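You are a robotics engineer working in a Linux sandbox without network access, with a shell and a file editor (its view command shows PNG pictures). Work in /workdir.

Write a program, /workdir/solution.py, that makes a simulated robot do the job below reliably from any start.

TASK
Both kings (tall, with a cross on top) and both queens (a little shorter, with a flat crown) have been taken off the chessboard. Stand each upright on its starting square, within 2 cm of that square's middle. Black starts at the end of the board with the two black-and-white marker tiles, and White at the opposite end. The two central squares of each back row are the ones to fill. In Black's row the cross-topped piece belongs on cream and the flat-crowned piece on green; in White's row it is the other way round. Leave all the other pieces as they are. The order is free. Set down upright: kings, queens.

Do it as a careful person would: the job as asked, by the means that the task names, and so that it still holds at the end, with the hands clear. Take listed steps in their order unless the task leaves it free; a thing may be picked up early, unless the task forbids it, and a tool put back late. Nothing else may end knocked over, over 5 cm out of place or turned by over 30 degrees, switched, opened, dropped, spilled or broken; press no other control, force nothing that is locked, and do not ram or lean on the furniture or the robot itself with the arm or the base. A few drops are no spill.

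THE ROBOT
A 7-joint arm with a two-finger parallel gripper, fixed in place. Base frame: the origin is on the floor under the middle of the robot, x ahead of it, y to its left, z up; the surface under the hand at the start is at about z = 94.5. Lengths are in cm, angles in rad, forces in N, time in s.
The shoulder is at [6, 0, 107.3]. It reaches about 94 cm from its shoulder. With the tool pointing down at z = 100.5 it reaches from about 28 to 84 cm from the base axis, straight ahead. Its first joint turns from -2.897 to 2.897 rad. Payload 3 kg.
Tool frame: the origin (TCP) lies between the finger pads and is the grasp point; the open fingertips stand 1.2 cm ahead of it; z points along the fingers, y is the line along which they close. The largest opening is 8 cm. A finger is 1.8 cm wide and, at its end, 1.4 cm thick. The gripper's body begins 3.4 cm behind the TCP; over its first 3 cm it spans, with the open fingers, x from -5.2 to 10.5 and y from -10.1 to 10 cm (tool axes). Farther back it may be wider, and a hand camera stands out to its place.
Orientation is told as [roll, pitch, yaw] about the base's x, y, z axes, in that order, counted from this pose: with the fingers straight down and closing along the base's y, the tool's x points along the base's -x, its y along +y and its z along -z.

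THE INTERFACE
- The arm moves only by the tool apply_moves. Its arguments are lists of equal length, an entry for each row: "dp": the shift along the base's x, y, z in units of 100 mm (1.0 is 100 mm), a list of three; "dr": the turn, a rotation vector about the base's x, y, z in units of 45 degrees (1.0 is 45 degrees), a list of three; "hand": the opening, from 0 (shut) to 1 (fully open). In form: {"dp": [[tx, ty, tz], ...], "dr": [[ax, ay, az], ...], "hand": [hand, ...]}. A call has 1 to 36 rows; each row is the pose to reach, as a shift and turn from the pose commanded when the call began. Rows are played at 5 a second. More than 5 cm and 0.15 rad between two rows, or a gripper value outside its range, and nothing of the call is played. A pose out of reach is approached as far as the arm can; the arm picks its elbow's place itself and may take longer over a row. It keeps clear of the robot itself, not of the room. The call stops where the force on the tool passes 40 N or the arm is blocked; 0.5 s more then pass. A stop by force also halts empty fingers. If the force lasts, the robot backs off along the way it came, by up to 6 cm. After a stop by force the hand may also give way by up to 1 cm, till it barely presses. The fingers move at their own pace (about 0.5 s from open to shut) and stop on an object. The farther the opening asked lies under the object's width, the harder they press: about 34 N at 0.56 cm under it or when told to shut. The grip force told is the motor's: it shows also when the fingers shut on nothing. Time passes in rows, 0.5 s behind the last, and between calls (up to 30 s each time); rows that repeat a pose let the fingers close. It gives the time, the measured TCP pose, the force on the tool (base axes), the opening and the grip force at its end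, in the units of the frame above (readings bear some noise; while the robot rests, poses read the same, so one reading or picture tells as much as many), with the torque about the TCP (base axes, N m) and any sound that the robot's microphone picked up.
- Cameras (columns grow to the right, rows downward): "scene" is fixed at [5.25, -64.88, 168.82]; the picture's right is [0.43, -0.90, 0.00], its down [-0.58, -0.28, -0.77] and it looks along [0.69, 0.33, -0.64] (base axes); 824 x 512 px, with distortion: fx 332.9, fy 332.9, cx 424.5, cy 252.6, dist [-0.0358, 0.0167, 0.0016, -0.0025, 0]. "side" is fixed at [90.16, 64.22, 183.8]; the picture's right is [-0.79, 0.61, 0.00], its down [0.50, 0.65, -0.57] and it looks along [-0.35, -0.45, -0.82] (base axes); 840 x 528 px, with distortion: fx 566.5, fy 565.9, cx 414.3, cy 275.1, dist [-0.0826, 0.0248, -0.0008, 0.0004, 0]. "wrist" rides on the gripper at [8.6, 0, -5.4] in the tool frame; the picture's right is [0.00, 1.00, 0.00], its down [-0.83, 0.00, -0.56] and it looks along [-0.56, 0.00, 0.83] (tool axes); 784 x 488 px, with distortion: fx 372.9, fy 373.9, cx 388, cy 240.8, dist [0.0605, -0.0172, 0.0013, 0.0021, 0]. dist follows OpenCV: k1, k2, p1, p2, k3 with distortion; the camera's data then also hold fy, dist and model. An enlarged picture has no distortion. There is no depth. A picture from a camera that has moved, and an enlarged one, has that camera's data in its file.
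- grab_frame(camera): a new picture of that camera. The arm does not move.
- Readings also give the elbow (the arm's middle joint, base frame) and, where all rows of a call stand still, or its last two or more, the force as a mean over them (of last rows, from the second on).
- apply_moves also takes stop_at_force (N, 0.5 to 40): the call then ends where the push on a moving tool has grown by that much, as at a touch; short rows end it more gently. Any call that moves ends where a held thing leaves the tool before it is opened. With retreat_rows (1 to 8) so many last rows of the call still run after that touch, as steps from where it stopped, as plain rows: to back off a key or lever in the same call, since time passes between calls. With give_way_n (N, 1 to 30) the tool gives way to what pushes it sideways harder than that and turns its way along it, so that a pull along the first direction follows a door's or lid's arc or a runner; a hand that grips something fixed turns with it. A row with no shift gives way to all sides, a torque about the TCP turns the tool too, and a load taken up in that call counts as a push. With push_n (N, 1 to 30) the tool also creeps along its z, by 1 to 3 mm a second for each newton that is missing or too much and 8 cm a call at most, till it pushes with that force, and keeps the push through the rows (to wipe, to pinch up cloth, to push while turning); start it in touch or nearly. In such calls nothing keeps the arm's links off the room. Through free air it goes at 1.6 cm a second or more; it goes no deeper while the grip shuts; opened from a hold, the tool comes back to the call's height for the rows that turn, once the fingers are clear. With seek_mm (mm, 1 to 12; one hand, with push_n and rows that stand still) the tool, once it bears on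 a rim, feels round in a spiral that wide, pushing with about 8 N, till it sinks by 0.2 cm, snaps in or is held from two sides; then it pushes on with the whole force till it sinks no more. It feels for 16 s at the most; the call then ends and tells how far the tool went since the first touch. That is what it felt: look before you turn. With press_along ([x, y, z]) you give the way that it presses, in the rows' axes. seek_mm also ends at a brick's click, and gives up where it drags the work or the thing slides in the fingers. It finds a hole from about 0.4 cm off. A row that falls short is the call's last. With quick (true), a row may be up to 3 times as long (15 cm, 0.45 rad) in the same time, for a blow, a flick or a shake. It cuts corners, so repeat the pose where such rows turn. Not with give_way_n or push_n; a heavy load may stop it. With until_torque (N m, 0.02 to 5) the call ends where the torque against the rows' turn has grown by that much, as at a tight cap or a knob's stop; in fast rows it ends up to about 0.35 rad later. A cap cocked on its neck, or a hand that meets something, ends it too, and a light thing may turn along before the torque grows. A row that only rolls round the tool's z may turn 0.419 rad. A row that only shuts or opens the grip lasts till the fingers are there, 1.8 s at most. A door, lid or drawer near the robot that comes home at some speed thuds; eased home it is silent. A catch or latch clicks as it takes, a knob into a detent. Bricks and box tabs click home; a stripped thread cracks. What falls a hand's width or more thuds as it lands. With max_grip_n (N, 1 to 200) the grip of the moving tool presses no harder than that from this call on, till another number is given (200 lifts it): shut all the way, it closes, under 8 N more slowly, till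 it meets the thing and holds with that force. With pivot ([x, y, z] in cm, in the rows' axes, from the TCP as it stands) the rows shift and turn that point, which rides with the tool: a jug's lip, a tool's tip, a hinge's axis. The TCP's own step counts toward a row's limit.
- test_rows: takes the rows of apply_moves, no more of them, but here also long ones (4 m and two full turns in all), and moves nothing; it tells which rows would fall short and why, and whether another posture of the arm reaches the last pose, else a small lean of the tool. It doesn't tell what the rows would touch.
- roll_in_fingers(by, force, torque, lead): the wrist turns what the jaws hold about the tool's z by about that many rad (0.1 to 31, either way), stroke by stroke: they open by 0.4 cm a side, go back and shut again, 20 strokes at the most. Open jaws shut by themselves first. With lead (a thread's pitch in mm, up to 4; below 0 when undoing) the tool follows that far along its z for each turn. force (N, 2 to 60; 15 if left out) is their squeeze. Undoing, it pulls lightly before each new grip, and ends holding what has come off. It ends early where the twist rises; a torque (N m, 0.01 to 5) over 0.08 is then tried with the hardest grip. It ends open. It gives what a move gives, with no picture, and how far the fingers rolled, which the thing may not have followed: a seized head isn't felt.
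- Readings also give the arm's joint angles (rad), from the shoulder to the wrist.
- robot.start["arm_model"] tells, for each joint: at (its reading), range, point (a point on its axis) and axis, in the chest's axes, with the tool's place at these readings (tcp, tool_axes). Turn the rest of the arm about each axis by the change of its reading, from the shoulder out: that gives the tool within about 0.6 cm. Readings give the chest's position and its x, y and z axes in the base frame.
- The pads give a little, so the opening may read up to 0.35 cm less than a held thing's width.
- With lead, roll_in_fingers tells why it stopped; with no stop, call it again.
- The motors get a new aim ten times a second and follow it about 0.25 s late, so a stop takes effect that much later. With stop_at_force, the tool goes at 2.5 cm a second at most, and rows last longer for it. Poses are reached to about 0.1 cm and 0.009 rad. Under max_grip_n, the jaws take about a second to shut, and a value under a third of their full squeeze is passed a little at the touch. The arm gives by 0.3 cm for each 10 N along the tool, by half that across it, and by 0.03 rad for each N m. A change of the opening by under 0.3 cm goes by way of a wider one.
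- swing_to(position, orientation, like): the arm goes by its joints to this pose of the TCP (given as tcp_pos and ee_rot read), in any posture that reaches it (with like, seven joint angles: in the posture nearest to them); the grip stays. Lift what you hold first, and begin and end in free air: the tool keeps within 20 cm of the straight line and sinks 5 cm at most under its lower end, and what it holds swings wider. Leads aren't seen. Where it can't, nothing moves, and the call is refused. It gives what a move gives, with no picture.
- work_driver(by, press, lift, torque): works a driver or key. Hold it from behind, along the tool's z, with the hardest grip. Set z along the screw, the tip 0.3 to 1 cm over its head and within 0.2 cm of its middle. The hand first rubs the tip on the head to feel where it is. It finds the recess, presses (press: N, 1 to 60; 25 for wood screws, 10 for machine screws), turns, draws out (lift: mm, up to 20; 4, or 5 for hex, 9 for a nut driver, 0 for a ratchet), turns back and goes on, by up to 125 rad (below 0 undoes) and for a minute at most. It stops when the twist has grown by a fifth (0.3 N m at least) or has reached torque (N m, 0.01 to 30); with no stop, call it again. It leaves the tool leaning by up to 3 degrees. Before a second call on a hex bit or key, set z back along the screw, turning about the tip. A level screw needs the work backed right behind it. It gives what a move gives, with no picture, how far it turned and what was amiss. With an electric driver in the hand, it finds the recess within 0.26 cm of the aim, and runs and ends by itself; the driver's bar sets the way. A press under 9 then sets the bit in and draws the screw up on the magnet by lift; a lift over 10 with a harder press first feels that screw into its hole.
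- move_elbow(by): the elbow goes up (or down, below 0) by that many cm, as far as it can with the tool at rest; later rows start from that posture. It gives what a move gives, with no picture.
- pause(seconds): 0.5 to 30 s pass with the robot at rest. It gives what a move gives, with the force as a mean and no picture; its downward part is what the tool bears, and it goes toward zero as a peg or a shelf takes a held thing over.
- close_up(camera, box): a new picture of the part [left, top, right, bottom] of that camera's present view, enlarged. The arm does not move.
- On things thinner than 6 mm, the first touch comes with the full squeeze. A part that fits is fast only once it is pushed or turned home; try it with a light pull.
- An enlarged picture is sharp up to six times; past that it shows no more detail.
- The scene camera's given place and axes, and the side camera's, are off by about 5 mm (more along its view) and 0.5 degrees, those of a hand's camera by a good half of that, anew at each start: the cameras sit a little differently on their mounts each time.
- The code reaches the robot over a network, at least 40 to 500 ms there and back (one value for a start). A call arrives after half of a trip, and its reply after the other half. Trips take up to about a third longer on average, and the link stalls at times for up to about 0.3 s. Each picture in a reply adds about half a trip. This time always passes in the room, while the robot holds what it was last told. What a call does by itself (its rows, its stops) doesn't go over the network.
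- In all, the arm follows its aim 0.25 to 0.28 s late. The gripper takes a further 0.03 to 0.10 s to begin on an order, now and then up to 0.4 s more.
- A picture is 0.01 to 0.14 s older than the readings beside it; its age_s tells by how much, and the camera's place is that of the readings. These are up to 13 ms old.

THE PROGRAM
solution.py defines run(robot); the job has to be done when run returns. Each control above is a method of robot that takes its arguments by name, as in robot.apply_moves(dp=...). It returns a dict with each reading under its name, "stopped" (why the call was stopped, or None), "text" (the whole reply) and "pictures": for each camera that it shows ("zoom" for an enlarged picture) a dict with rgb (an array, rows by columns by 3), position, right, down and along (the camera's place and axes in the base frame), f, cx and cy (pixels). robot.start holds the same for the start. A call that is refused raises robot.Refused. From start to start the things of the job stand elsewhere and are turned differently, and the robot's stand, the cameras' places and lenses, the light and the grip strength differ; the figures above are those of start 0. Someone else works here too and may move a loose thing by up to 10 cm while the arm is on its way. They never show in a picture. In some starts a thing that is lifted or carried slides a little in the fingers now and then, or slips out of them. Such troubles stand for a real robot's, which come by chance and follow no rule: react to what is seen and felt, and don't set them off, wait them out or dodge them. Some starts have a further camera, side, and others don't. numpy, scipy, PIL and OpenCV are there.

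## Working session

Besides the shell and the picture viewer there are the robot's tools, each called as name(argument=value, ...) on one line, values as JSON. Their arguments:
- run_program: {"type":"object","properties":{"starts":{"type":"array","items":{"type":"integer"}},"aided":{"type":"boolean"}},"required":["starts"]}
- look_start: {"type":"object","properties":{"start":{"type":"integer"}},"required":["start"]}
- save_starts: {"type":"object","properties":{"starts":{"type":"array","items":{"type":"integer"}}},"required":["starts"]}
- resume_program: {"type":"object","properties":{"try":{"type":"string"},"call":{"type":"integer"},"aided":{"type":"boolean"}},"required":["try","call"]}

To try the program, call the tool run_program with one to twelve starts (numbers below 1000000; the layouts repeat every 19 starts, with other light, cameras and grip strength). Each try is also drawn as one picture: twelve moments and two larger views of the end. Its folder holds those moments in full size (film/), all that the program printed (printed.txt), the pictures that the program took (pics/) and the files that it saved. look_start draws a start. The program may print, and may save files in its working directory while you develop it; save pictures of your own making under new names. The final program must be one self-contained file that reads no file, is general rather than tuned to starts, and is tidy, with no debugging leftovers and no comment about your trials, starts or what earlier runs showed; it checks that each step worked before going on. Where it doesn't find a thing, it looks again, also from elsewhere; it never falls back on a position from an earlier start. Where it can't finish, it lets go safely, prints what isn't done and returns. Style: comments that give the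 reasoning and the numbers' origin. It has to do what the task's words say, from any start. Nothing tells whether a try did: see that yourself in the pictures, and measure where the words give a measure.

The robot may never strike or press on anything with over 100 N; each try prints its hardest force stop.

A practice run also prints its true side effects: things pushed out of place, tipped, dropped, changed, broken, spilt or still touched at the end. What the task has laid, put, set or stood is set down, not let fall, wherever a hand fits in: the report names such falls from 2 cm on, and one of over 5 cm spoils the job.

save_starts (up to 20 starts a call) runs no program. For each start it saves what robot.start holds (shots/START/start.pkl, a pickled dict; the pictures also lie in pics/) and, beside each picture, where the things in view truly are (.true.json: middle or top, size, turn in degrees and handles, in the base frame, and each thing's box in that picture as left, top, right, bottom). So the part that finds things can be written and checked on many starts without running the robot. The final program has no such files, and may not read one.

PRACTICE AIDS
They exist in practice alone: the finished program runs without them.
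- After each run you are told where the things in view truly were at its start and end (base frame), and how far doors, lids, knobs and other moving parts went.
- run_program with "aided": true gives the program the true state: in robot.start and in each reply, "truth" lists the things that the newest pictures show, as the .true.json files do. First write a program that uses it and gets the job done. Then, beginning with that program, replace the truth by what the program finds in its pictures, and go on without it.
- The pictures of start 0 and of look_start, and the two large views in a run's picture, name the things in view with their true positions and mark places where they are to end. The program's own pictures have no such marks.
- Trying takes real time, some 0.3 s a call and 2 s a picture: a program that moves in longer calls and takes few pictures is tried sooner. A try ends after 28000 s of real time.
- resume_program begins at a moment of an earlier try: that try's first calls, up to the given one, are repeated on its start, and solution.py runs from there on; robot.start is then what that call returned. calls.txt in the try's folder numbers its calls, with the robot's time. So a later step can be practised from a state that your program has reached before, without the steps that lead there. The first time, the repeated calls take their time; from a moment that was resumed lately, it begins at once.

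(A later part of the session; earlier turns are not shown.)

```bash
cd /workdir; ls -R runs | head -40; cut -c1-900 runs/002_start0/printed.txt | head -16; cat runs/002_start0/calls.txt | cut -c1-150
```

```text
runs:
002_start0

runs/002_start0:
calls.txt
film
film.png
grip0.pkl
grip1.pkl
grip2.pkl
pics
piece0.pkl
printed.txt
solution.py

runs/002_start0/film:
00_0s.png
01_0s.png
02_5s.png
03_5s.png
04_5s.png
05_5s.png
06_13s.png
07_13s.png
08_13s.png
09_13s.png
10_14s.png
11_14s.png

runs/002_start0/pics:
000_scene.json
000_scene.png
000_side.json
000_side.png
000_wrist.json
000_wrist.png
009_wrist.json
009_wrist.png
012_zoom.json
012_zoom.png
dict_keys(['stopped', 'text', 'time', 'tcp_pos', 'ee_rot', 'wrist_force', 'torque', 'gripper_width', 'finger_force', 'joint angles', 'elbow', 'chest position', 'chest axes', 'truth', 'pictures', 'arm_model'])
0 0 {'stopped': None, 'text': 'would fall short: row 6, 7, 8, 9, 10, 11, 12, 13, 14, 15, 16, 17, 18, 19 (row 6: the arm is stretched; short by 1.0 cm and 0.0 rad; no clear posture reaches the last pose from here)', 'would fall short': 'row 6, 7, 8, 9, 10, 11, 12, 13, 14, 15, 16, 17, 18, 19 (row 6: the arm is stretched; short by 1.0 cm and 0.0 rad; no clear posture reaches the last pose from here)', 'truth': [{'name': 'chess king', 'centre': [65.0, 1.5, 99.3], 'size': [3.2, 3.2, 9.7], 'yaw': 122.0, 'tilt': 0, 'foot_top_z': [94.5, 104.2]}, {'name': 'square e8', 'top': [63.9, 52.1, 98.1], 'size': [3.3, 3.3], 'yaw': 1.0}, {'name': 'chess queen', 'centre': [85.9, -6.6, 98.8], 'size': [3.2, 3.2, 8.6], 'yaw': -3.0, 'tilt': 0, 'foot_top_z': [94.5, 103.1]}, {'name': 'square d8', 'top': [60.0, 52.0, 98.1], 'size': [3.3, 3.3], 'yaw': 1.0}, {'name': 'chess king', 'centre': [43.5, 1.6, 99.3], 'size':
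20 0 {'stopped': None, 'text': 'would fall short: row 10, 11, 12, 13, 14, 15, 16, 17, 18, 19 (row 10: the arm is stretched; short by 1.5 cm and 0.0 rad; no clear posture reaches the last pose from here)', 'would fall short': 'row 10, 11, 12, 13, 14, 15, 16, 17, 18, 19 (row 10: the arm is stretched; short by 1.5 cm and 0.0 rad; no clear posture reaches the last pose from here)', 'truth': [{'name': 'chess king', 'centre': [65.0, 1.5, 99.3], 'size': [3.2, 3.2, 9.7], 'yaw': 122.0, 'tilt': 0, 'foot_top_z': [94.5, 104.2]}, {'name': 'square e8', 'top': [63.9, 52.1, 98.1], 'size': [3.3, 3.3], 'yaw': 1.0}, {'name': 'chess queen', 'centre': [85.9, -6.6, 98.8], 'size': [3.2, 3.2, 8.6], 'yaw': -3.0, 'tilt': 0, 'foot_top_z': [94.5, 103.1]}, {'name': 'square d8', 'top': [60.0, 52.0, 98.1], 'size': [3.3, 3.3], 'yaw': 1.0}, {'name': 'chess king', 'centre': [43.5, 1.6, 99.3], 'size': [3.2, 3.2, 9.7], 'ya
30 -180 {'stopped': None, 'text': 'would fall short: row 1, 2, 3, 4, 5, 6, 7, 8, 9, 10, 11, 12, 13, 14, 15, 16, 17, 18, 19 (row 1: joint 7 at its end (1 is at the shoulder); short by 5.5 cm and 0.314 rad; no clear posture reaches the last pose from here)', 'would fall short': 'row 1, 2, 3, 4, 5, 6, 7, 8, 9, 10, 11, 12, 13, 14, 15, 16, 17, 18, 19 (row 1: joint 7 at its end (1 is at the shoulder); short by 5.5 cm and 0.314 rad; no clear posture reaches the last pose from here)', 'truth': [{'name': 'chess king', 'centre': [65.0, 1.5, 99.3], 'size': [3.2, 3.2, 9.7], 'yaw': 122.0, 'tilt': 0, 'foot_top_z': [94.5, 104.2]}, {'name': 'square e8', 'top': [63.9, 52.1, 98.1], 'size': [3.3, 3.3], 'yaw': 1.0}, {'name': 'chess queen', 'centre': [85.9, -6.6, 98.8], 'size': [3.2, 3.2, 8.6], 'yaw': -3.0, 'tilt': 0, 'foot_top_z': [94.5, 103.1]}, {'name': 'square d8', 'top': [60.0, 52.0, 98.1], 'size': [3.3
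45 -180 {'stopped': None, 'text': 'would fall short: row 1, 2, 4, 5, 6, 7, 8, 9, 10, 11, 12, 13, 14, 15, 16, 17, 18, 19 (row 1: joint 7 at its end (1 is at the shoulder); short by 3.4 cm and 0.192 rad; no clear posture reaches the last pose from here)', 'would fall short': 'row 1, 2, 4, 5, 6, 7, 8, 9, 10, 11, 12, 13, 14, 15, 16, 17, 18, 19 (row 1: joint 7 at its end (1 is at the shoulder); short by 3.4 cm and 0.192 rad; no clear posture reaches the last pose from here)', 'truth': [{'name': 'chess king', 'centre': [65.0, 1.5, 99.3], 'size': [3.2, 3.2, 9.7], 'yaw': 122.0, 'tilt': 0, 'foot_top_z': [94.5, 104.2]}, {'name': 'square e8', 'top': [63.9, 52.1, 98.1], 'size': [3.3, 3.3], 'yaw': 1.0}, {'name': 'chess queen', 'centre': [85.9, -6.6, 98.8], 'size': [3.2, 3.2, 8.6], 'yaw': -3.0, 'tilt': 0, 'foot_top_z': [94.5, 103.1]}, {'name': 'square d8', 'top': [60.0, 52.0, 98.1], 'size': [3.3, 3.3]
60 -180 {'stopped': None, 'text': 'would fall short: row 2, 3, 10, 11, 12, 13, 14, 15, 16, 17, 18, 19 (row 2: joint 6, 7 at its end (1 is at the shoulder); short by 5.6 cm and 0.0 rad; no clear posture reaches the last pose from here)', 'would fall short': 'row 2, 3, 10, 11, 12, 13, 14, 15, 16, 17, 18, 19 (row 2: joint 6, 7 at its end (1 is at the shoulder); short by 5.6 cm and 0.0 rad; no clear posture reaches the last pose from here)', 'truth': [{'name': 'chess king', 'centre': [65.0, 1.5, 99.3], 'size': [3.2, 3.2, 9.7], 'yaw': 122.0, 'tilt': 0, 'foot_top_z': [94.5, 104.2]}, {'name': 'square e8', 'top': [63.9, 52.1, 98.1], 'size': [3.3, 3.3], 'yaw': 1.0}, {'name': 'chess queen', 'centre': [85.9, -6.6, 98.8], 'size': [3.2, 3.2, 8.6], 'yaw': -3.0, 'tilt': 0, 'foot_top_z': [94.5, 103.1]}, {'name': 'square d8', 'top': [60.0, 52.0, 98.1], 'size': [3.3, 3.3], 'yaw': 1.0}, {'name': 'chess kin
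66 -180 {'stopped': None, 'text': 'would fall short: row 14, 15, 16, 17, 18, 19 (row 14: joint 7 at its end (1 is at the shoulder); short by 1.1 cm and 0.0 rad; no clear posture reaches the last pose from here)', 'would fall short': 'row 14, 15, 16, 17, 18, 19 (row 14: joint 7 at its end (1 is at the shoulder); short by 1.1 cm and 0.0 rad; no clear posture reaches the last pose from here)', 'truth': [{'name': 'chess king', 'centre': [65.0, 1.5, 99.3], 'size': [3.2, 3.2, 9.7], 'yaw': 122.0, 'tilt': 0, 'foot_top_z': [94.5, 104.2]}, {'name': 'square e8', 'top': [63.9, 52.1, 98.1], 'size': [3.3, 3.3], 'yaw': 1.0}, {'name': 'chess queen', 'centre': [85.9, -6.6, 98.8], 'size': [3.2, 3.2, 8.6], 'yaw': -3.0, 'tilt': 0, 'foot_top_z': [94.5, 103.1]}, {'name': 'square d8', 'top': [60.0, 52.0, 98.1], 'size': [3.3, 3.3], 'yaw': 1.0}, {'name': 'chess king', 'centre': [43.5, 1.6, 99.3], 'size': [3.2, 3
70 -180 {'stopped': None, 'text': 'would fall short: row 15, 16, 17, 18, 19 (row 15: joint 1, 7 at its end (1 is at the shoulder); short by 1.0 cm and 0.0 rad; no clear posture reaches the last pose from here)', 'would fall short': 'row 15, 16, 17, 18, 19 (row 15: joint 1, 7 at its end (1 is at the shoulder); short by 1.0 cm and 0.0 rad; no clear posture reaches the last pose from here)', 'truth': [{'name': 'chess king', 'centre': [65.0, 1.5, 99.3], 'size': [3.2, 3.2, 9.7], 'yaw': 122.0, 'tilt': 0, 'foot_top_z': [94.5, 104.2]}, {'name': 'square e8', 'top': [63.9, 52.1, 98.1], 'size': [3.3, 3.3], 'yaw': 1.0}, {'name': 'chess queen', 'centre': [85.9, -6.6, 98.8], 'size': [3.2, 3.2, 8.6], 'yaw': -3.0, 'tilt': 0, 'foot_top_z': [94.5, 103.1]}, {'name': 'square d8', 'top': [60.0, 52.0, 98.1], 'size': [3.3, 3.3], 'yaw': 1.0}, {'name': 'chess king', 'centre': [43.5, 1.6, 99.3], 'size': [3.2, 3.2
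go [ 40  10 125] real 1.1 [] time: 3.3 | tcp_pos: [39.9, 10.18, 124.91] | ee_rot: [0.002, 0.002, 0.002] | wrist_force: [0.2, 0.0, 0.2] | torque: [0.01, 0.02, 0.0] | gripper_width: 8.0 | finger_force: 0.0 | joint angles: [0.672, -0.656, -0.26, 2.203, -0.155, 1.578, 0.461] | elbow: [-2.67, -9.51, 137.05] | joints allow a turn about the tool's z of: [3.142, -5.236] | chest position: [-0.01, 0.01, 107.3] | chest axes: [[1.0, 0.0, 0.0], [0.0, 1.0, 0.0], [0.0, 0.0, 1.0]]
1.012188196182251 taken dict_keys(['stopped', 'text', 'taken', 'truth', 'pictures'])
go [ 55  15 122] real 1.0 [] time: 5.2 | tcp_pos: [55.02, 14.77, 121.94] | ee_rot: [0.0, 0.002, 0.0] | wrist_force: [-0.3, -0.9, 0.1] | torque: [0.02, -0.02, -0.03] | gripper_width: 8.0 | finger_force: 0.1 | joint angles: [0.712, -0.168, -0.382, 1.864, -0.063, 1.436, 0.342] | elbow: [9.76, -1.02, 139.7] | joints allow a turn about the tool's z of: [1.745, -4.014] | chest position: [-0.02, -0.0, 107.3] | chest axes: [[1.0, 0.0, 0.0], [0.0, 1.0, 0.0001], [0.0, -0.0001, 1.0]]
1.793968915939331 2.56 times; it has an f, cx and cy of its own {'position': array([ 90.16,  64.22, 183.8 ]), 'right': array([-0.7938,  0.6082,  0.    ]), 'down': array([ 0.5006,  0.6533, -0.5679]), 'along': array([-0.3454, -0.4508, -0.8231]), 'f': 1452.9, 'cx': 460.6, 'cy': 626.2, 'age_s': 0.014, 'rgb': (526, 840, 3)}
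go [ 55  15 122] real 1.6 [] time: 8.6 | tcp_pos: [55.14, 15.07, 122.15] | ee_rot: [0.0, -0.005, -1.559] | wrist_force: [0.7, 1.4, -0.3] | torque: [0.02, 0.02, -0.05] | gripper_width: 8.0 | finger_force: 0.1 | joint angles: [0.567, -0.154, -0.246, 1.852, -0.042, 1.44, 1.888] | elbow: [9.79, -0.14, 139.64] | joints allow a turn about the tool's z of: [0.175, -5.585] | chest position: [-0.01, 0.01, 107.3] | chest axes: [[1.0, 0.0, 0.0], [0.0, 1.0, 0.0], [0.0, 0.0, 1.0]]
0.9284260272979736 2.56 times; it has an f, cx and cy of its own {'position': array([ 90.16,  64.22, 183.8 ]), 'right': array([-0.7938,  0.6082,  0.    ]), 'down': array([ 0.5006,  0.6533, -0.5679]), 'along': array([-0.3454, -0.4508, -0.8231]), 'f': 1452.9, 'cx': 460.6, 'cy': 626.2, 'age_s': 0.037, 'rgb': (526, 840, 3)}
go [ 55  15 122] real 2.1 [] time: 12.5 | tcp_pos: [54.98, 14.93, 121.86] | ee_rot: [0.002, -0.002, -2.695] | wrist_force: [0.4, -0.3, -0.1] | torque: [0.02, 0.02, 0.05] | gripper_width: 8.0 | finger_force: 0.1 | joint angles: [-2.122, -1.709, 0.559, 1.724, 1.58, 2.59, 2.07] | elbow: [26.74, 25.38, 109.94] | out of reach, approached as far as the arm can: row 10 (row 10: joint 2, 7 at its end (1 is at the shoulder); short by 0.0 cm and 0.157 rad) | joints allow a turn about the tool's z of: [0.0, -5.585] | chest position: [-0.0, 0.01, 107.3] | chest axes: [[1.0, -0.0001, 0.0], [0.0001, 1.0, 0.0], [0.0, 0.0, 1.0]]
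1.2271406650543213 2.56 times; it has an f, cx and cy of its own {'position': array([ 90.16,  64.22, 183.8 ]), 'right': array([-0.7938,  0.6082,  0.    ]), 'down': array([ 0.5006,  0.6533, -0.5679]), 'along': array([-0.3454, -0.4508, -0.8231]), 'f': 1452.9, 'cx': 460.6, 'cy': 626.2, 'age_s': 0.015, 'rgb': (526, 840, 3)}
1 0.1 s test_rows
2 0.3 s test_rows
3 0.5 s test_rows
4 0.7 s test_rows
5 0.8 s test_rows
6 1.0 s test_rows
7 1.2 s test_rows
8 3.3 s apply_moves
9 3.5 s grab_frame
10 5.2 s apply_moves
11 5.4 s close_up
12 8.6 s apply_moves
13 8.8 s close_up
14 12.5 s apply_moves
15 12.7 s close_up
16 13.7 s apply_moves
```

```bash
cd /workdir; python3 - <<'E'
import pickle,cv2,numpy as np
ims=[pickle.load(open(f'runs/002_start0/grip{k}.pkl','rb'))['pictures']['zoom']['rgb'][:,150:700,::-1] for k in range(3)]
cv2.imwrite('v/a.png',np.hstack(ims))
E
cat > base.py <<'E'
import numpy as np, cv2, pickle, time
from scipy.spatial.transform import Rotation as Rot
R0=np.diag([-1.,1.,-1.])
def pose(r): return np.array(r['tcp_pos'],float), Rot.from_euler('xyz',r['ee_rot']).as_matrix()@R0
def rpy(R): return Rot.from_matrix(R@R0).as_euler('xyz').tolist()
def ori(az,tilt,roll):
    "tool leaning outward toward azimuth az by tilt, rolled about own z (degrees)"
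    az,tilt,roll=np.radians([az,tilt,roll])
    return (Rot.from_euler('z',az)*Rot.from_euler('y',-tilt)*Rot.from_euler('z',roll)).as_matrix()@R0
def short(r):
    return ' | '.join(l for l in r['text'].split('\n') if not l.startswith(('chest','torque','joints allow')))
class A:
    def __init__(s,robot): s.robot=robot; s.r=robot.start; s.hand=1.0; s.n=0
    def rows(s,p,R,step=4.0,turn=0.13):
        p0,Rc=pose(s.r); d=np.array(p)-p0; w=Rot.from_matrix(R@Rc.T).as_rotvec()
        n=int(max(1,np.ceil(np.linalg.norm(d)/step),np.ceil(np.linalg.norm(w)/turn)))
        return d,w,n
    def go(s,p,R,hand=None,step=4.0,hold=0,**kw):
        if hand is not None: s.hand=hand
        while True:
            d,w,n=s.rows(p,R,step)
            m=min(n,36-hold); t=np.arange(1,m+1)/n; t=np.r_[t,[t[-1]]*hold]
            s.r=s.robot.apply_moves(dp=(t[:,None]*d/10).tolist(),dr=(t[:,None]*w/(np.pi/4)).tolist(),hand=[s.hand]*len(t),**kw)
            print('go',np.round(p,2),short(s.r))
            if m==n or s.r['stopped']: return s.r
    def save(s,name,r):
        d=dict(r); d['state']={k:v for k,v in s.r.items() if k not in('pictures','truth')}
        pickle.dump(d,open(name+'.pkl','wb'))
    def zoom(s,cam,c,pt,w,h,name):
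        v=np.array(pt)-c['position']; u=c['cx']+c['f']*(v@c['right'])/(v@c['along']); vv=c['cy']+c['f']*(v@c['down'])/(v@c['along'])
        H,W=c['rgb'].shape[:2]
        l=int(np.clip(u-w/2,0,W-w));t=int(np.clip(vv-h/2,0,H-h))
        r=s.robot.close_up(camera=cam,box=[l,t,l+w,t+h]); s.save(name,r); return r
E
cat base.py > solution.py; cat >> solution.py <<'E'
def run(robot):
    a=A(robot)
    for k,(x,y) in enumerate(((43.5,1.6),(53.9,-0.5),(65,1.5),(85.9,-6.6))):
        R=ori(0,35,0) if k!=3 else ori(0,35,0)
        if k==0: a.go([40,-8,122],ori(0,0,0))
        R=ori(30,20,0)
        a.go([x-14,y-8,112],R)
        r=robot.grab_frame(camera='wrist'); a.save(f'piece{k}',r)
        a.zoom('wrist',r['pictures']['wrist'],[x,y,99.3],240,150,f'piecez{k}')
    a.go([65,-15,122],ori(0,0,0))
    side=robot.start['pictures']['side']; scene=robot.start['pictures']['scene']
    for k,(az,tilt,roll) in enumerate(((0,0,0),(0,0,90),(0,0,170),(0,40,180))):
        a.go([65,-5,114],ori(az,tilt,roll))
        a.zoom('scene',scene,[65,-5,122],220,137,f'gripA{k}')
        a.zoom('side',side,[65,-5,122],330,207,f'gripB{k}')
    a.go([80,-15,118],ori(-10,45,180))
    for tilt in (30,40,50,55,60,63,66,70):
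        R=ori(0,tilt,180)
        p0,Rc=pose(a.r)
        w=Rot.from_matrix(R@Rc.T).as_rotvec()
        xs=[86]+list(np.arange(90,101.6,0.5))
        pts=[[x,0,102] for x in xs]
        r=robot.test_rows(dp=[((np.array(p)-p0)/10).tolist() for p in pts],dr=[(w/(np.pi/4)).tolist()]*len(pts),hand=[1]*len(pts))
        print(tilt,r['text'])
    for x in (88,92,95,97,98,99,99.6,100,100.5):
        a.go([x,0,112],ori(0,70,180),hold=2)
    a.zoom('side',side,[80,0,110],600,377,f'far')
    a.save('far2',robot.grab_frame(camera='wrist'))
    a.save('far3',robot.grab_frame(camera='scene'))
E
```

```text
(no output)
```

View /workdir/v/a.png

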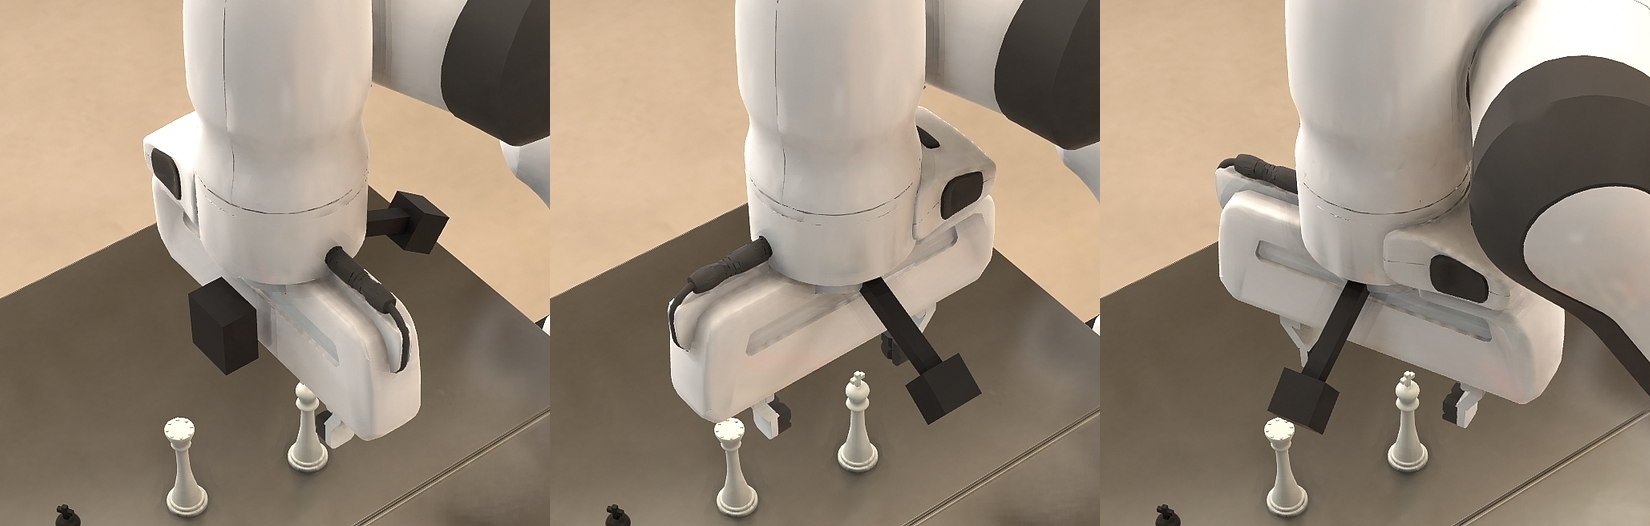

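run_program(starts=[0], aided=true)

```text
start 0: the program ran to its end; ended at 42 s after 47 calls; force stops 0; side effects: white king tipped; black king is still touched; picture: runs/003_start0/film.png
truly, at the start (base frame, cm): chess king middle [65.0, 1.5, 99.3], turned 122.0 degrees; square e8 top [63.9, 52.1, 98.1], turned 1.0 degrees; chess queen middle [85.9, -6.6, 98.8], turned -3.0 degrees; square d8 top [60.0, 52.0, 98.1], turned 1.0 degrees; chess king middle [43.5, 1.6, 99.3], turned 5.0 degrees; square e1 top [64.4, 24.6, 98.1], turned 1.0 degrees; chess queen middle [53.9, -0.5, 98.8], turned 154.0 degrees; square d1 top [60.5, 24.5, 98.1], turned 1.0 degrees; chess rook middle [48.7, 24.3, 101.7], turned -118.0 degrees; chess pawn middle [48.6, 28.4, 101.1], turned -74.0 degrees; chess knight middle [52.4, 24.5, 101.9], turned 150.0 degrees; chess pawn middle [52.7, 28.3, 101.1], turned -176.0 degrees; chess pawn middle [48.3, 47.8, 101.1], turned -16.0 degrees; chess rook middle [48.1, 51.8, 101.7], turned 90.0 degrees; chess bishop middle [56.7, 24.5, 102.0], turned -179.0 degrees; chess pawn middle [56.5, 28.4, 101.1], turned -2.0 degrees
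truly, at the end (base frame, cm): chess king middle [65.2, 1.6, 99.4], turned 122.0 degrees; square e8 top [63.9, 52.1, 98.1], turned 1.0 degrees; chess queen middle [85.9, -6.6, 98.8], turned -3.0 degrees; square d8 top [60.0, 52.0, 98.1], turned 1.0 degrees; chess king middle [45.4, 6.7, 95.7], turned -23.0 degrees; square e1 top [64.4, 24.6, 98.1], turned 1.0 degrees; chess queen middle [53.9, -0.5, 98.8], turned 154.0 degrees; square d1 top [60.5, 24.5, 98.1], turned 1.0 degrees; clock start key middle [111.9, 3.0, 97.9], slid to -0.0 (shut 0.0, open 0.2); clock lever middle [113.0, 7.9, 100.5], turned to -3.5 degrees (shut -4.0, open 4.0); clock reset key middle [114.1, 3.0, 97.9], slid to -0.0 (shut 0.0, open 0.2); chess clock middle [113.0, 6.5, 97.1], turned 0.0 degrees; chess rook middle [76.0, 24.8, 101.7], turned -70.0 degrees; wooden tray middle [131.3, 8.5, 97.0], turned 0.0 degrees; chess pawn middle [76.1, 28.7, 101.1], turned -135.0 degrees; chess bishop middle [68.3, 24.7, 102.0], turned 81.0 degrees
truly, parts that move: top drawer slides from 0 (shut) to 300 (open) mm: 0 at the start, 0 to 0 on the way, 0 at the end; clock start key slides from 0 (shut) to 2 (open) mm: -0 at the start, -0 to -0 on the way, -0 at the end; clock reset key slides from 0 (shut) to 2 (open) mm: -0 at the start, -0 to -0 on the way, -0 at the end; clock lever turns from -4 (shut) to 4 (open) degrees: -3.5 at the start, -3.5 to -3.5 on the way, -3.5 at the end
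222, -3.138] | wrist_force: [0.5, -0.7, 0.5] | mean force: [0.87, 0.24, 0.09] | gripper_width: 8.0 | finger_force: 0.2 | joint angles: [2.307, -1.323, -1.686, 1.312, -2.243, 0.541, -2.11] | elbow: [32.89, -17.48, 114.1]
go [ 95   0 112] time: 33.1 | tcp_pos: [95.1, 0.08, 111.92] | ee_rot: [0.004, 1.222, -3.136] | wrist_force: [-0.2, 0.0, -0.3] | mean force: [0.61, -0.2, -0.09] | gripper_width: 8.0 | finger_force: 0.0 | joint angles: [2.443, -1.372, -1.695, 1.098, -2.161, 0.501, -2.248] | elbow: [35.13, -13.79, 112.64]
go [ 97   0 112] time: 34.5 | tcp_pos: [96.86, -0.07, 112.0] | ee_rot: [-0.007, 1.225, 3.133] | wrist_force: [0.5, 0.0, -0.3] | mean force: [0.25, -0.09, 0.38] | gripper_width: 8.0 | finger_force: 0.1 | joint angles: [2.531, -1.407, -1.686, 0.953, -2.108, 0.48, -2.342] | elbow: [36.26, -11.18, 111.93]
go [ 98   0 112] time: 35.8 | tcp_pos: [98.14, 0.03, 112.02] | ee_rot: [-0.007, 1.225, 3.131] | wrist_force: [-0.6, 0.0, 1.2] | mean force: [0.24, -0.44, 0.39] | gripper_width: 8.0 | finger_force: 0.1 | joint angles: [2.613, -1.438, -1.67, 0.826, -2.059, 0.464, -2.436] | elbow: [37.34, -8.74, 110.61]
go [ 99   0 112] time: 37.1 | tcp_pos: [99.03, -0.07, 111.99] | ee_rot: [0.003, 1.217, -3.133] | wrist_force: [1.1, -0.4, -0.2] | mean force: [0.01, -0.28, 0.06] | gripper_width: 8.0 | finger_force: 0.0 | joint angles: [2.686, -1.47, -1.639, 0.703, -1.993, 0.456, -2.564] | elbow: [38.21, -6.47, 110.29]
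go [ 99.6   0.  112. ] time: 38.5 | tcp_pos: [99.66, 0.09, 111.99] | ee_rot: [0.004, 1.217, 3.142] | wrist_force: [0.3, 0.6, -0.2] | mean force: [0.02, -0.39, 0.43] | gripper_width: 8.0 | finger_force: 0.1 | joint angles: [2.765, -1.489, -1.613, 0.583, -1.962, 0.45, -2.639] | elbow: [38.76, -3.93, 109.39]
go [100   0 112] time: 40.0 | tcp_pos: [100.02, 0.13, 112.12] | ee_rot: [0.005, 1.227, -3.138] | wrist_force: [1.3, 1.6, 0.2] | mean force: [-0.28, -0.46, 0.23] | gripper_width: 8.0 | finger_force: 0.0 | joint angles: [2.854, -1.559, -1.388, 0.457, -2.084, 0.464, -2.77] | elbow: [38.47, -1.12, 109.09]
go [100.5   0.  112. ] time: 40.9 | tcp_pos: [99.92, -0.09, 112.94] | ee_rot: [-0.005, 1.235, 3.133] | wrist_force: [-0.5, -0.3, -0.8] | gripper_width: 8.0 | finger_force: 0.0 | joint angles: [2.847, -1.625, -1.14, 0.511, -2.309, 0.524, -2.793] | elbow: [38.52, -2.1, 108.95] | out of reach, approached as far as the arm can: row 1 (row 1: joint 1 at its end (1 is at the shoulder); short by 0.5 cm and 0.0 rad) | the forearm leant on something, up to 30 N
```

```bash
cd /workdir; cut -c1-420 runs/003_start0/printed.txt | sed 's/wrist_force.*joint angles/q/' | head -22; python3 - <<'E'
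import pickle,cv2,numpy as np
L=lambda n:pickle.load(open(f'runs/003_start0/{n}.pkl','rb'))
ims=[L(f'piecez{k}')['pictures']['zoom']['rgb'][:,200:600,::-1] for k in range(4)]
cv2.imwrite('v/a.png',np.hstack(ims))
ims=[L(f'gripA{k}')['pictures']['zoom']['rgb'][:,:,::-1] for k in range(4)]
cv2.imwrite('v/b.png',np.vstack([np.hstack(ims[:2]),np.hstack(ims[2:])]))
E
```

```text
go [ 40  -8 122] time: 2.8 | tcp_pos: [40.04, -7.99, 121.88] | ee_rot: [0.004, 0.002, 0.002] | q: [0.6, -0.819, -0.553, 2.281, -0.389, 1.597, 0.19] | elbow: [-6.66, -13.63, 134.03]
go [ 29.5  -6.4 112. ] time: 4.5 | tcp_pos: [29.36, -6.4, 111.96] | ee_rot: [-0.007, -0.356, 0.522] | q: [0.431, -1.592, -0.614, 2.894, -0.555, 1.445, -0.232] | elbow: [-20.74, -17.72, 113.4]
go [ 39.9  -8.5 112. ] time: 6.4 | tcp_pos: [40.17, -8.58, 112.12] | ee_rot: [0.007, -0.342, 0.523] | q: [0.656, -1.204, -0.815, 2.674, -0.667, 1.206, -0.218] | elbow: [-12.01, -21.54, 123.55]
go [ 51.   -6.5 112. ] time: 8.2 | tcp_pos: [51.05, -6.48, 111.84] | ee_rot: [0.002, -0.345, 0.527] | q: [0.953, -0.892, -0.997, 2.45, -0.67, 1.012, -0.18] | elbow: [-0.8, -21.88, 130.64]
go [ 71.9 -14.6 112. ] time: 10.7 | tcp_pos: [71.73, -14.72, 112.44] | ee_rot: [0.002, -0.351, 0.52] | q: [1.752, -0.735, -1.702, 1.696, -0.604, 1.063, -0.398] | elbow: [18.18, -19.83, 129.79]
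go [ 65 -15 122] time: 12.9 | tcp_pos: [64.82, -14.91, 121.91] | ee_rot: [-0.005, -0.008, -0.002] | q: [1.798, -0.454, -1.744, 1.487, -0.452, 1.562, 0.037] | elbow: [17.34, -12.84, 135.01]
go [ 65  -5 114] time: 14.4 | tcp_pos: [65.03, -4.88, 113.92] | ee_rot: [-0.005, 0.004, 0.002] | q: [1.833, -0.429, -1.705, 1.747, -0.44, 1.36, 0.215] | elbow: [17.65, -11.47, 135.24]
go [ 65  -5 114] time: 18.2 | tcp_pos: [65.13, -5.02, 113.95] | ee_rot: [0.0, -0.002, 1.574] | q: [1.82, -0.737, -1.508, 1.716, -0.735, 1.506, -1.18] | elbow: [19.3, -18.25, 131.16]
go [ 65  -5 114] time: 21.7 | tcp_pos: [64.96, -4.97, 113.94] | ee_rot: [0.003, 0.005, 2.965] | q: [1.861, -0.974, -1.37, 1.703, -0.956, 1.658, -2.454] | elbow: [20.86, -22.03, 126.17]
go [ 65  -5 114] time: 24.2 | tcp_pos: [65.0, -5.05, 114.06] | ee_rot: [0.005, 0.696, -3.141] | q: [1.494, -1.147, -1.253, 2.22, -1.517, 1.012, -2.363] | elbow: [11.59, -28.0, 122.65]
go [ 80 -15 118] time: 26.5 | tcp_pos: [80.12, -14.74, 117.93] | ee_rot: [-0.01, 0.78, 2.962] | q: [1.864, -1.126, -1.47, 1.627, -1.578, 0.99, -2.452] | elbow: [21.81, -24.53, 121.78]
30 would fall short: row 14, 15, 16, 17, 18, 19, 20, 21, 22, 23, 24, 25 (row 14: joint 1 at its end (1 is at the shoulder); short by 0.6 cm and 0.0 rad; no clear posture reaches the last pose from here)
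40 would fall short: row 19, 20, 21, 22, 23, 24, 25 (row 19: joint 1 at its end (1 is at the shoulder); short by 0.8 cm and 0.0 rad; no clear posture reaches the last pose from here)
50 would fall short: row 22, 23, 24, 25 (row 22: joint 1 at its end (1 is at the shoulder); short by 0.6 cm and 0.0 rad; no clear posture reaches the last pose from here)
55 would fall short: row 23, 24, 25 (row 23: joint 1 at its end (1 is at the shoulder); short by 0.6 cm and 0.0 rad; no clear posture reaches the last pose from here)
60 would fall short: row 23, 24, 25 (row 23: joint 1 at its end (1 is at the shoulder); short by 0.4 cm and 0.0 rad; no clear posture reaches the last pose from here)
63 would fall short: row 23, 24, 25 (row 23: joint 1 at its end (1 is at the shoulder); short by 0.4 cm and 0.0 rad; no clear posture reaches the last pose from here)
66 would fall short: row 23, 24, 25 (row 23: joint 1 at its end (1 is at the shoulder); short by 0.4 cm and 0.0 rad; no clear posture reaches the last pose from here)
70 would fall short: row 23, 24, 25 (row 23: joint 1, 2 at its end (1 is at the shoulder); short by 0.5 cm and 0.0 rad; no clear posture reaches the last pose from here)
go [ 88   0 112] time: 30.2 | tcp_pos: [87.86, -0.38, 112.3] | ee_rot: [0.005, 1.223, -3.136] | q: [2.162, -1.276, -1.653, 1.522, -2.292, 0.581, -2.014] | elbow: [29.57, -20.81, 115.86]
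go [ 92   0 112] time: 31.8 | tcp_pos: [91.84, 0.08, 111.81] | ee_rot: [0.003, 1.222, -3.138] | q: [2.307, -1.323, -1.686, 1.312, -2.243, 0.541, -2.11] | elbow: [32.89, -17.48, 114.1]
go [ 95   0 112] time: 33.1 | tcp_pos: [95.1, 0.08, 111.92] | ee_rot: [0.004, 1.222, -3.136] | q: [2.443, -1.372, -1.695, 1.098, -2.161, 0.501, -2.248] | elbow: [35.13, -13.79, 112.64]
```

View /workdir/v/a.png

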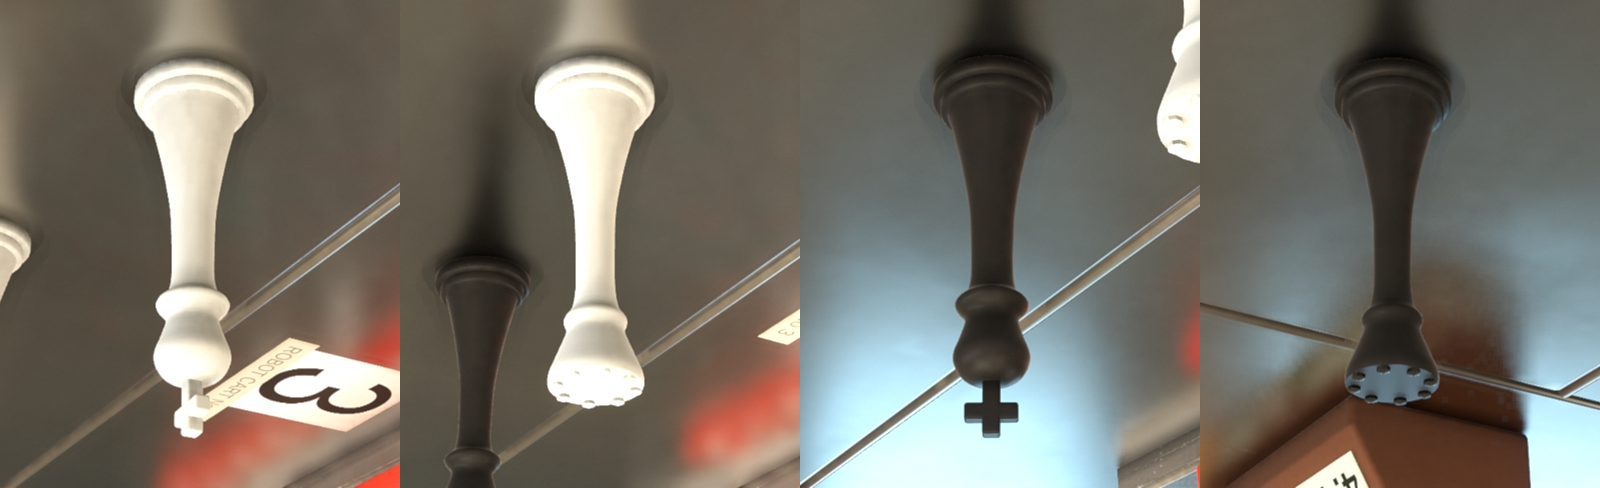

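View /workdir/v/b.png

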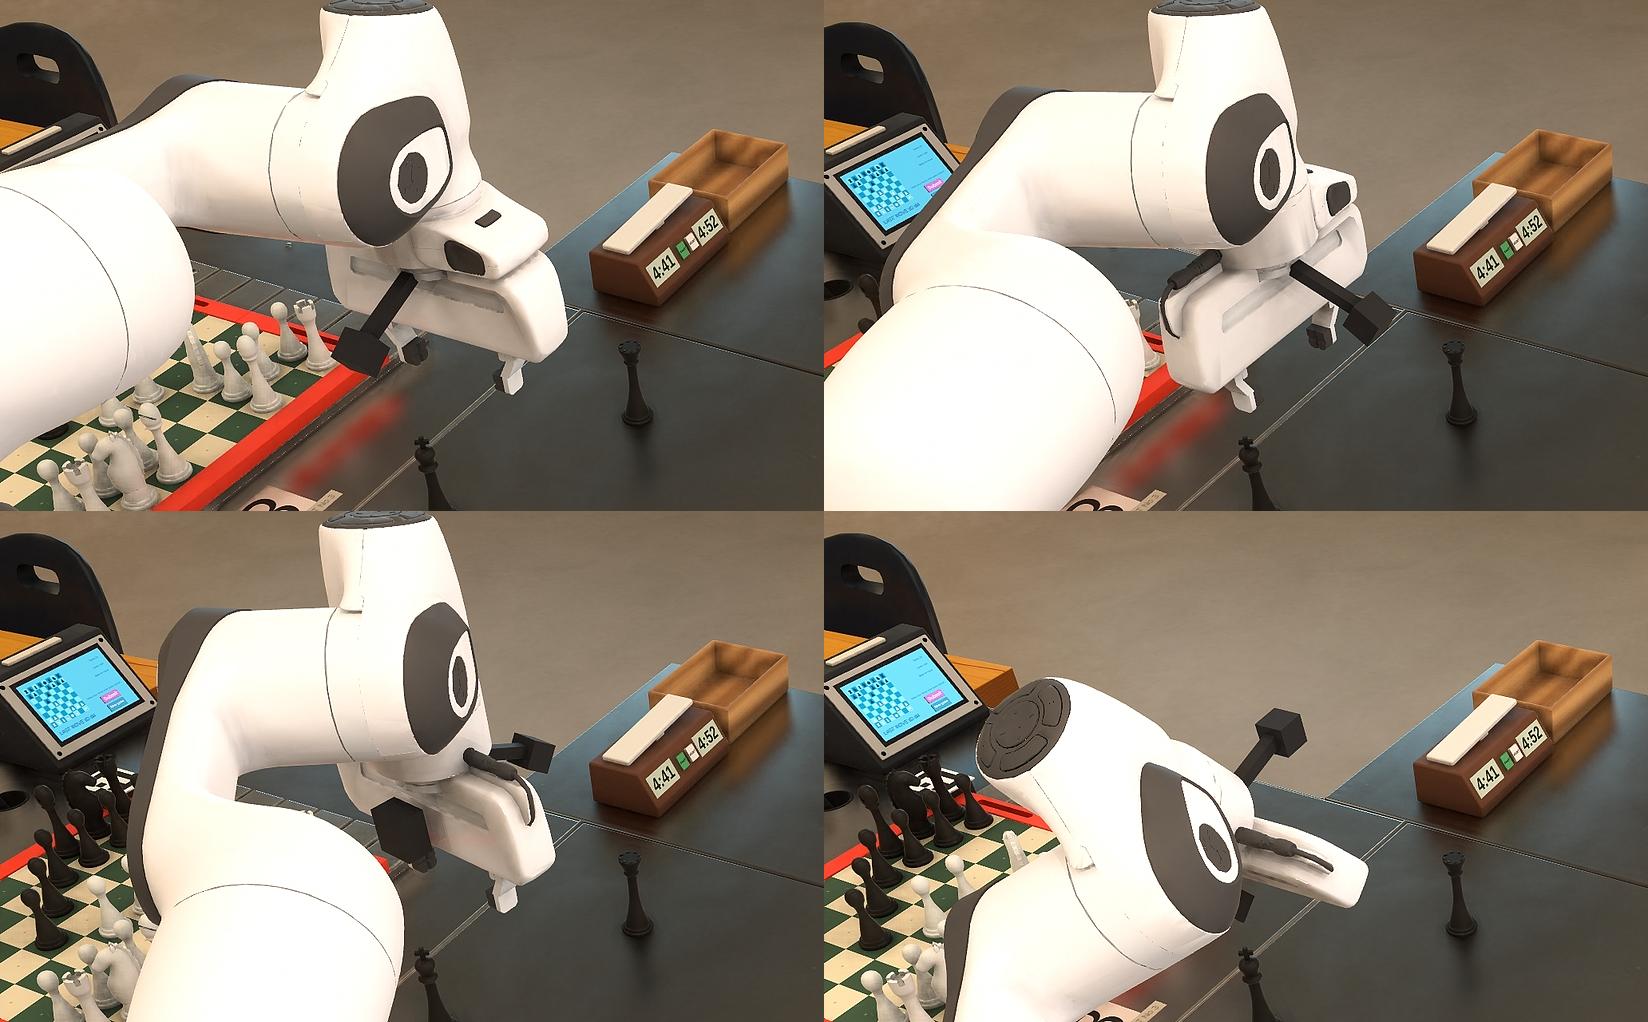

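View /workdir/runs/003_start0/film.png

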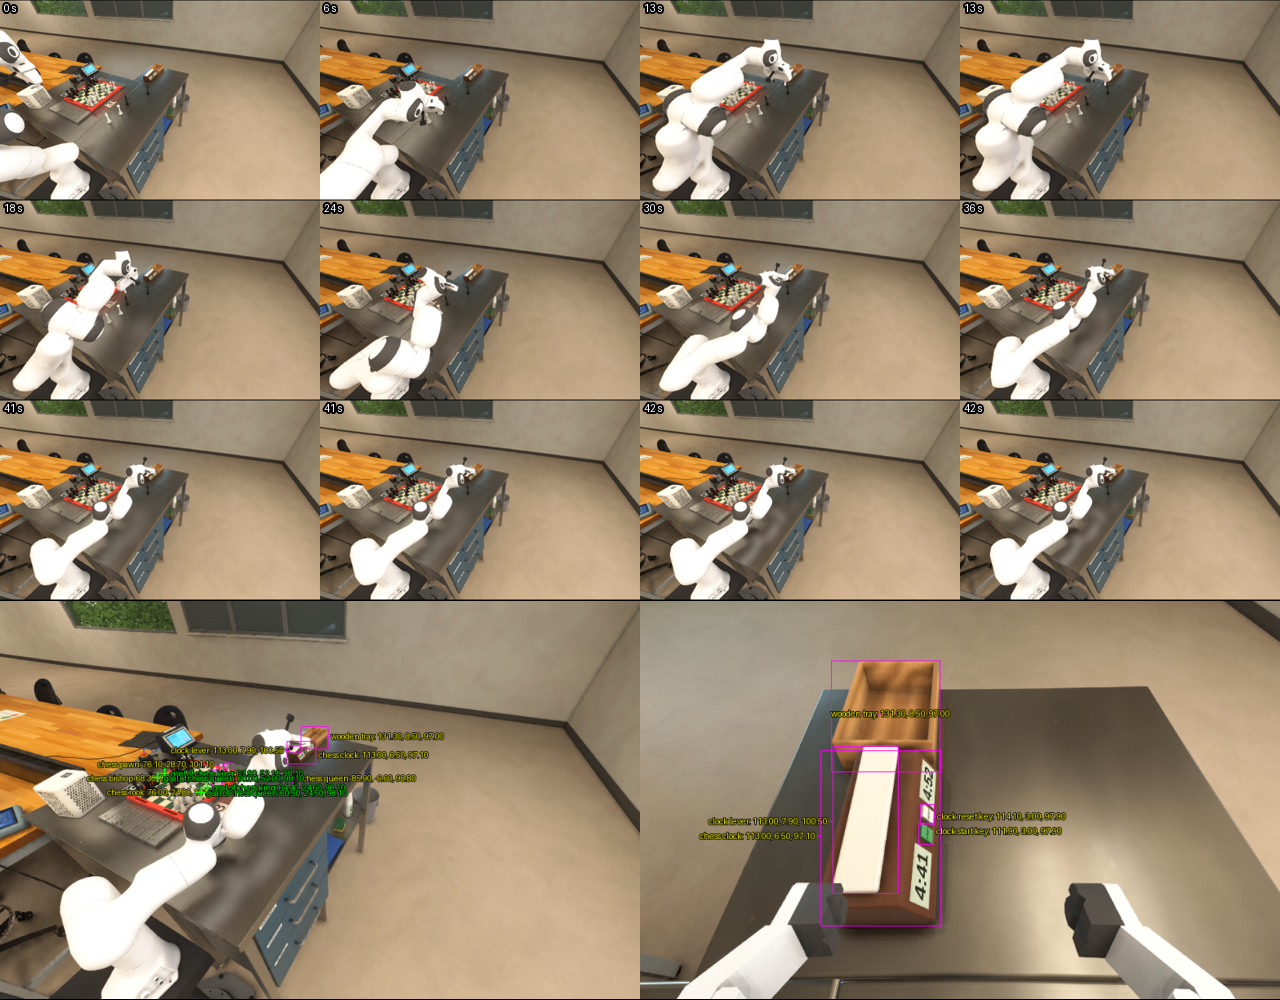

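```bash
cd /workdir; cat > kin.py <<'E'
DH=[(0,0,0),(0,0,-np.pi/2),(0,31.6,np.pi/2),(8.25,0,np.pi/2),(-8.25,38.4,-np.pi/2),(0,0,np.pi/2),(8.8,0,np.pi/2)]
def panda(q):
    q=np.array(q,float); return np.array([q[0],q[1],q[2],-q[3],q[4],np.pi-q[5],q[6]+np.pi/4])
def frames(q):
    T=np.eye(4);T[:3,3]=[6,0,107.3];out=[]
    for (a,d,al),t in zip(DH,panda(q)):
        ca,sa,ct,st=np.cos(al),np.sin(al),np.cos(t),np.sin(t)
        T=T@np.array([[ct,-st,0,a],[st*ca,ct*ca,-sa,-d*sa],[st*sa,ct*sa,ca,d*ca],[0,0,0,1]]);out.append(T)
    c,s=np.cos(3*np.pi/4),np.sin(3*np.pi/4)
    out.append(T@np.array([[c,-s,0,0],[s,c,0,0],[0,0,1,20.7],[0,0,0,1]]))
    return out
def ik(p,R,q0,it=100):
    q=np.array(q0,float)
    for _ in range(it):
        F=frames(q);T=F[-1]
        e=np.r_[(np.array(p)-T[:3,3])/30,Rot.from_matrix(R@T[:3,:3].T).as_rotvec()]
        sg=[1,1,1,-1,1,-1,1]
        J=np.array([s*np.r_[np.cross(f[:3,2],T[:3,3]-f[:3,3])/30,f[:3,2]] for f,s in zip(F,sg)]).T
        J[:,2]=0
        dq=J.T@np.linalg.solve(J@J.T+1e-4*np.eye(6),e)
        q+=dq*min(1,0.3/max(1e-9,abs(dq).max()))
    return q,np.linalg.norm(e)
E
cat base.py kin.py > /tmp/t.py; cat >> /tmp/t.py <<'E'
for i in (0,5,12):
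    s=pickle.load(open(f'shots/{i}/start.pkl','rb'));m=s['arm_model']
    F=frames(m['at']);print(np.round(F[-1],3),m['tcp'],m['tool_axes'],np.round(F[3][:3,3],2),s['elbow'])
print(ik([60,0,110],ori(0,0,0),[0,0,0,2,0,1.2,0]))
E
python3 /tmp/t.py
cat base.py kin.py > solution.py; cat >> solution.py <<'E'
def run(robot):
    a=A(robot)
    scene=robot.start['pictures']['scene']; side=robot.start['pictures']['side']
    def swing(p,az,tilt,roll):
        R=ori(az,tilt,roll)
        b=np.arctan2(p[1],p[0]-6)
        q,e=ik(p,R,[b,0.2,0,1.8,0,1.2,b-np.radians(az+roll)])
        a.r=robot.swing_to(position=list(p),orientation=rpy(R),like=q.tolist())
        print('swing',p,np.round(q,2),round(e,4),short(a.r))
    P=scene['position']+32*scene['along']
    P=[float(v) for v in P]
    a.r=robot.start
    swing(P,25,0,0)
    a.zoom('scene',scene,P,180,112,'f0')
    swing(P,25,0,45)
    a.zoom('scene',scene,P,180,112,'f1')
    swing(P,25,0,90)
    a.zoom('scene',scene,P,180,112,'f2')
    r=robot.close_up(camera='wrist',box=[120,300,420,487]); a.save('f3',r)
    a.go(P,ori(25,0,90),hand=0.25,hold=4)
    r=robot.close_up(camera='wrist',box=[240,300,540,487]); a.save('f4',r)
    swing(P,25,0,0)
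    a.zoom('scene',scene,P,180,112,'f5')
    a.go(P,ori(25,0,0),hand=0.0,hold=4)
    a.save('f6',robot.grab_frame(camera='wrist'))
    swing([45,-10,120],-14,0,0)
    for x in (55,65,75): a.go([x,-10,120],ori(-14,0,0),hold=2)
    for y in (10,30): a.go([70,y,120],ori(-14,0,0),hold=2)
    a.go([45,30,120],ori(-14,0,0),hold=2)
    a.go([45,-20,120],ori(-14,0,0),hold=2)
    a.go([70,-20,120],ori(-14,0,0),hold=2)
    swing([70,-20,120],-17,0,180)
    a.go([75,-22,115],ori(-17,0,180),hold=2)
    swing([85,-25,115],-17,45,180)
    a.go([92,-27,112],ori(-17,50,180),hold=2)
    a.go([94.5,-28,108],ori(-17,55,180),hold=2)
    a.go([95.5,-28,106],ori(-17,55,180),hold=2)
    a.save('arm0',robot.grab_frame(camera='scene'));a.save('arm1',robot.grab_frame(camera='side'))
    a.go([85,-25,115],ori(-17,45,180),hold=2)
E
```

```text
[[ -1.      0.      0.     27.595]
 [  0.      1.      0.     31.426]
 [ -0.      0.     -1.    129.232]
 [  0.      0.      0.      1.   ]] [27.59, 31.42, 21.93] [[-1.0, 0.0001, 0.0], [0.0001, 1.0, 0.0001], [0.0, 0.0001, -1.0]] [ -0.41  -5.66 138.82] [-0.18, -5.9, 138.62]
[[ -1.     -0.     -0.     51.422]
 [ -0.      1.      0.    -15.1  ]
 [  0.      0.     -1.    122.073]
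 [  0.      0.      0.      1.   ]] [51.42, -15.1, 14.78] [[-1.0, -0.0001, 0.0002], [-0.0001, 1.0, 0.0001], [-0.0002, 0.0001, -1.0]] [  5.79  -0.29 139.96] [5.63, -0.33, 139.98]
[[ -1.      0.     -0.     39.426]
 [  0.      1.      0.    -18.507]
 [  0.      0.     -1.    124.277]
 [  0.      0.      0.      1.   ]] [39.42, -18.51, 16.98] [[-1.0, 0.0002, 0.0], [0.0002, 1.0, 0.0001], [0.0, 0.0001, -1.0]] [ -3.01   2.94 138.55] [-3.06, 2.83, 138.33]
(array([ 6.74017030e-17, -4.37108657e-02,  0.00000000e+00,  2.04506652e+00,
        1.34634192e-16,  1.14023700e+00,  4.87861605e-17]), np.float64(4.800519164105805e-16))
```

run_program(starts=[0])

```text
start 0: the program crashed; ended at 0 s after 1 calls; force stops 0; side effects: none; picture: runs/004_start0/film.png
truly, at the start (base frame, cm): chess king middle [65.0, 1.5, 99.3], turned 122.0 degrees; square e8 top [63.9, 52.1, 98.1], turned 1.0 degrees; chess queen middle [85.9, -6.6, 98.8], turned -3.0 degrees; square d8 top [60.0, 52.0, 98.1], turned 1.0 degrees; chess king middle [43.5, 1.6, 99.3], turned 5.0 degrees; square e1 top [64.4, 24.6, 98.1], turned 1.0 degrees; chess queen middle [53.9, -0.5, 98.8], turned 154.0 degrees; square d1 top [60.5, 24.5, 98.1], turned 1.0 degrees; chess rook middle [48.7, 24.3, 101.7], turned -118.0 degrees; chess pawn middle [48.6, 28.4, 101.1], turned -74.0 degrees; chess knight middle [52.4, 24.5, 101.9], turned 150.0 degrees; chess pawn middle [52.7, 28.3, 101.1], turned -176.0 degrees; chess pawn middle [48.3, 47.8, 101.1], turned -16.0 degrees; chess rook middle [48.1, 51.8, 101.7], turned 90.0 degrees; chess bishop middle [56.7, 24.5, 102.0], turned -179.0 degrees; chess pawn middle [56.5, 28.4, 101.1], turned -2.0 degrees
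truly, at the end (base frame, cm): chess king middle [65.0, 1.5, 99.3], turned 122.0 degrees; square e8 top [63.9, 52.1, 98.1], turned 1.0 degrees; chess queen middle [85.9, -6.6, 98.8], turned -3.0 degrees; square d8 top [60.0, 52.0, 98.1], turned 1.0 degrees; chess king middle [43.5, 1.6, 99.3], turned 5.0 degrees; square e1 top [64.4, 24.6, 98.1], turned 1.0 degrees; chess queen middle [53.9, -0.5, 98.8], turned 154.0 degrees; square d1 top [60.5, 24.5, 98.1], turned 1.0 degrees; chess rook middle [48.7, 24.3, 101.7], turned -118.0 degrees; chess pawn middle [48.6, 28.4, 101.1], turned -74.0 degrees; chess knight middle [52.4, 24.5, 101.9], turned 150.0 degrees; chess pawn middle [52.7, 28.3, 101.1], turned -176.0 degrees; chess pawn middle [48.3, 47.8, 101.1], turned -16.0 degrees; chess rook middle [48.1, 51.8, 101.7], turned 90.0 degrees; chess bishop middle [56.7, 24.5, 102.0], turned -179.0 degrees; chess pawn middle [56.5, 28.4, 101.1], turned -2.0 degrees
Traceback (most recent call last):
  File "solution.py", line 68, in run
    swing(P,25,0,0)
    ~~~~~^^^^^^^^^^
  File "solution.py", line 63, in swing
    a.r=robot.swing_to(position=list(p),orientation=rpy(R),like=q.tolist())
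        ~~~~~~~~~~~~~~^^^^^^^^^^^^^^^^^^^^^^^^^^^^^^^^^^^^^^^^^^^^^^^^^^^^^
Refused: it found no way there; nothing moved
```

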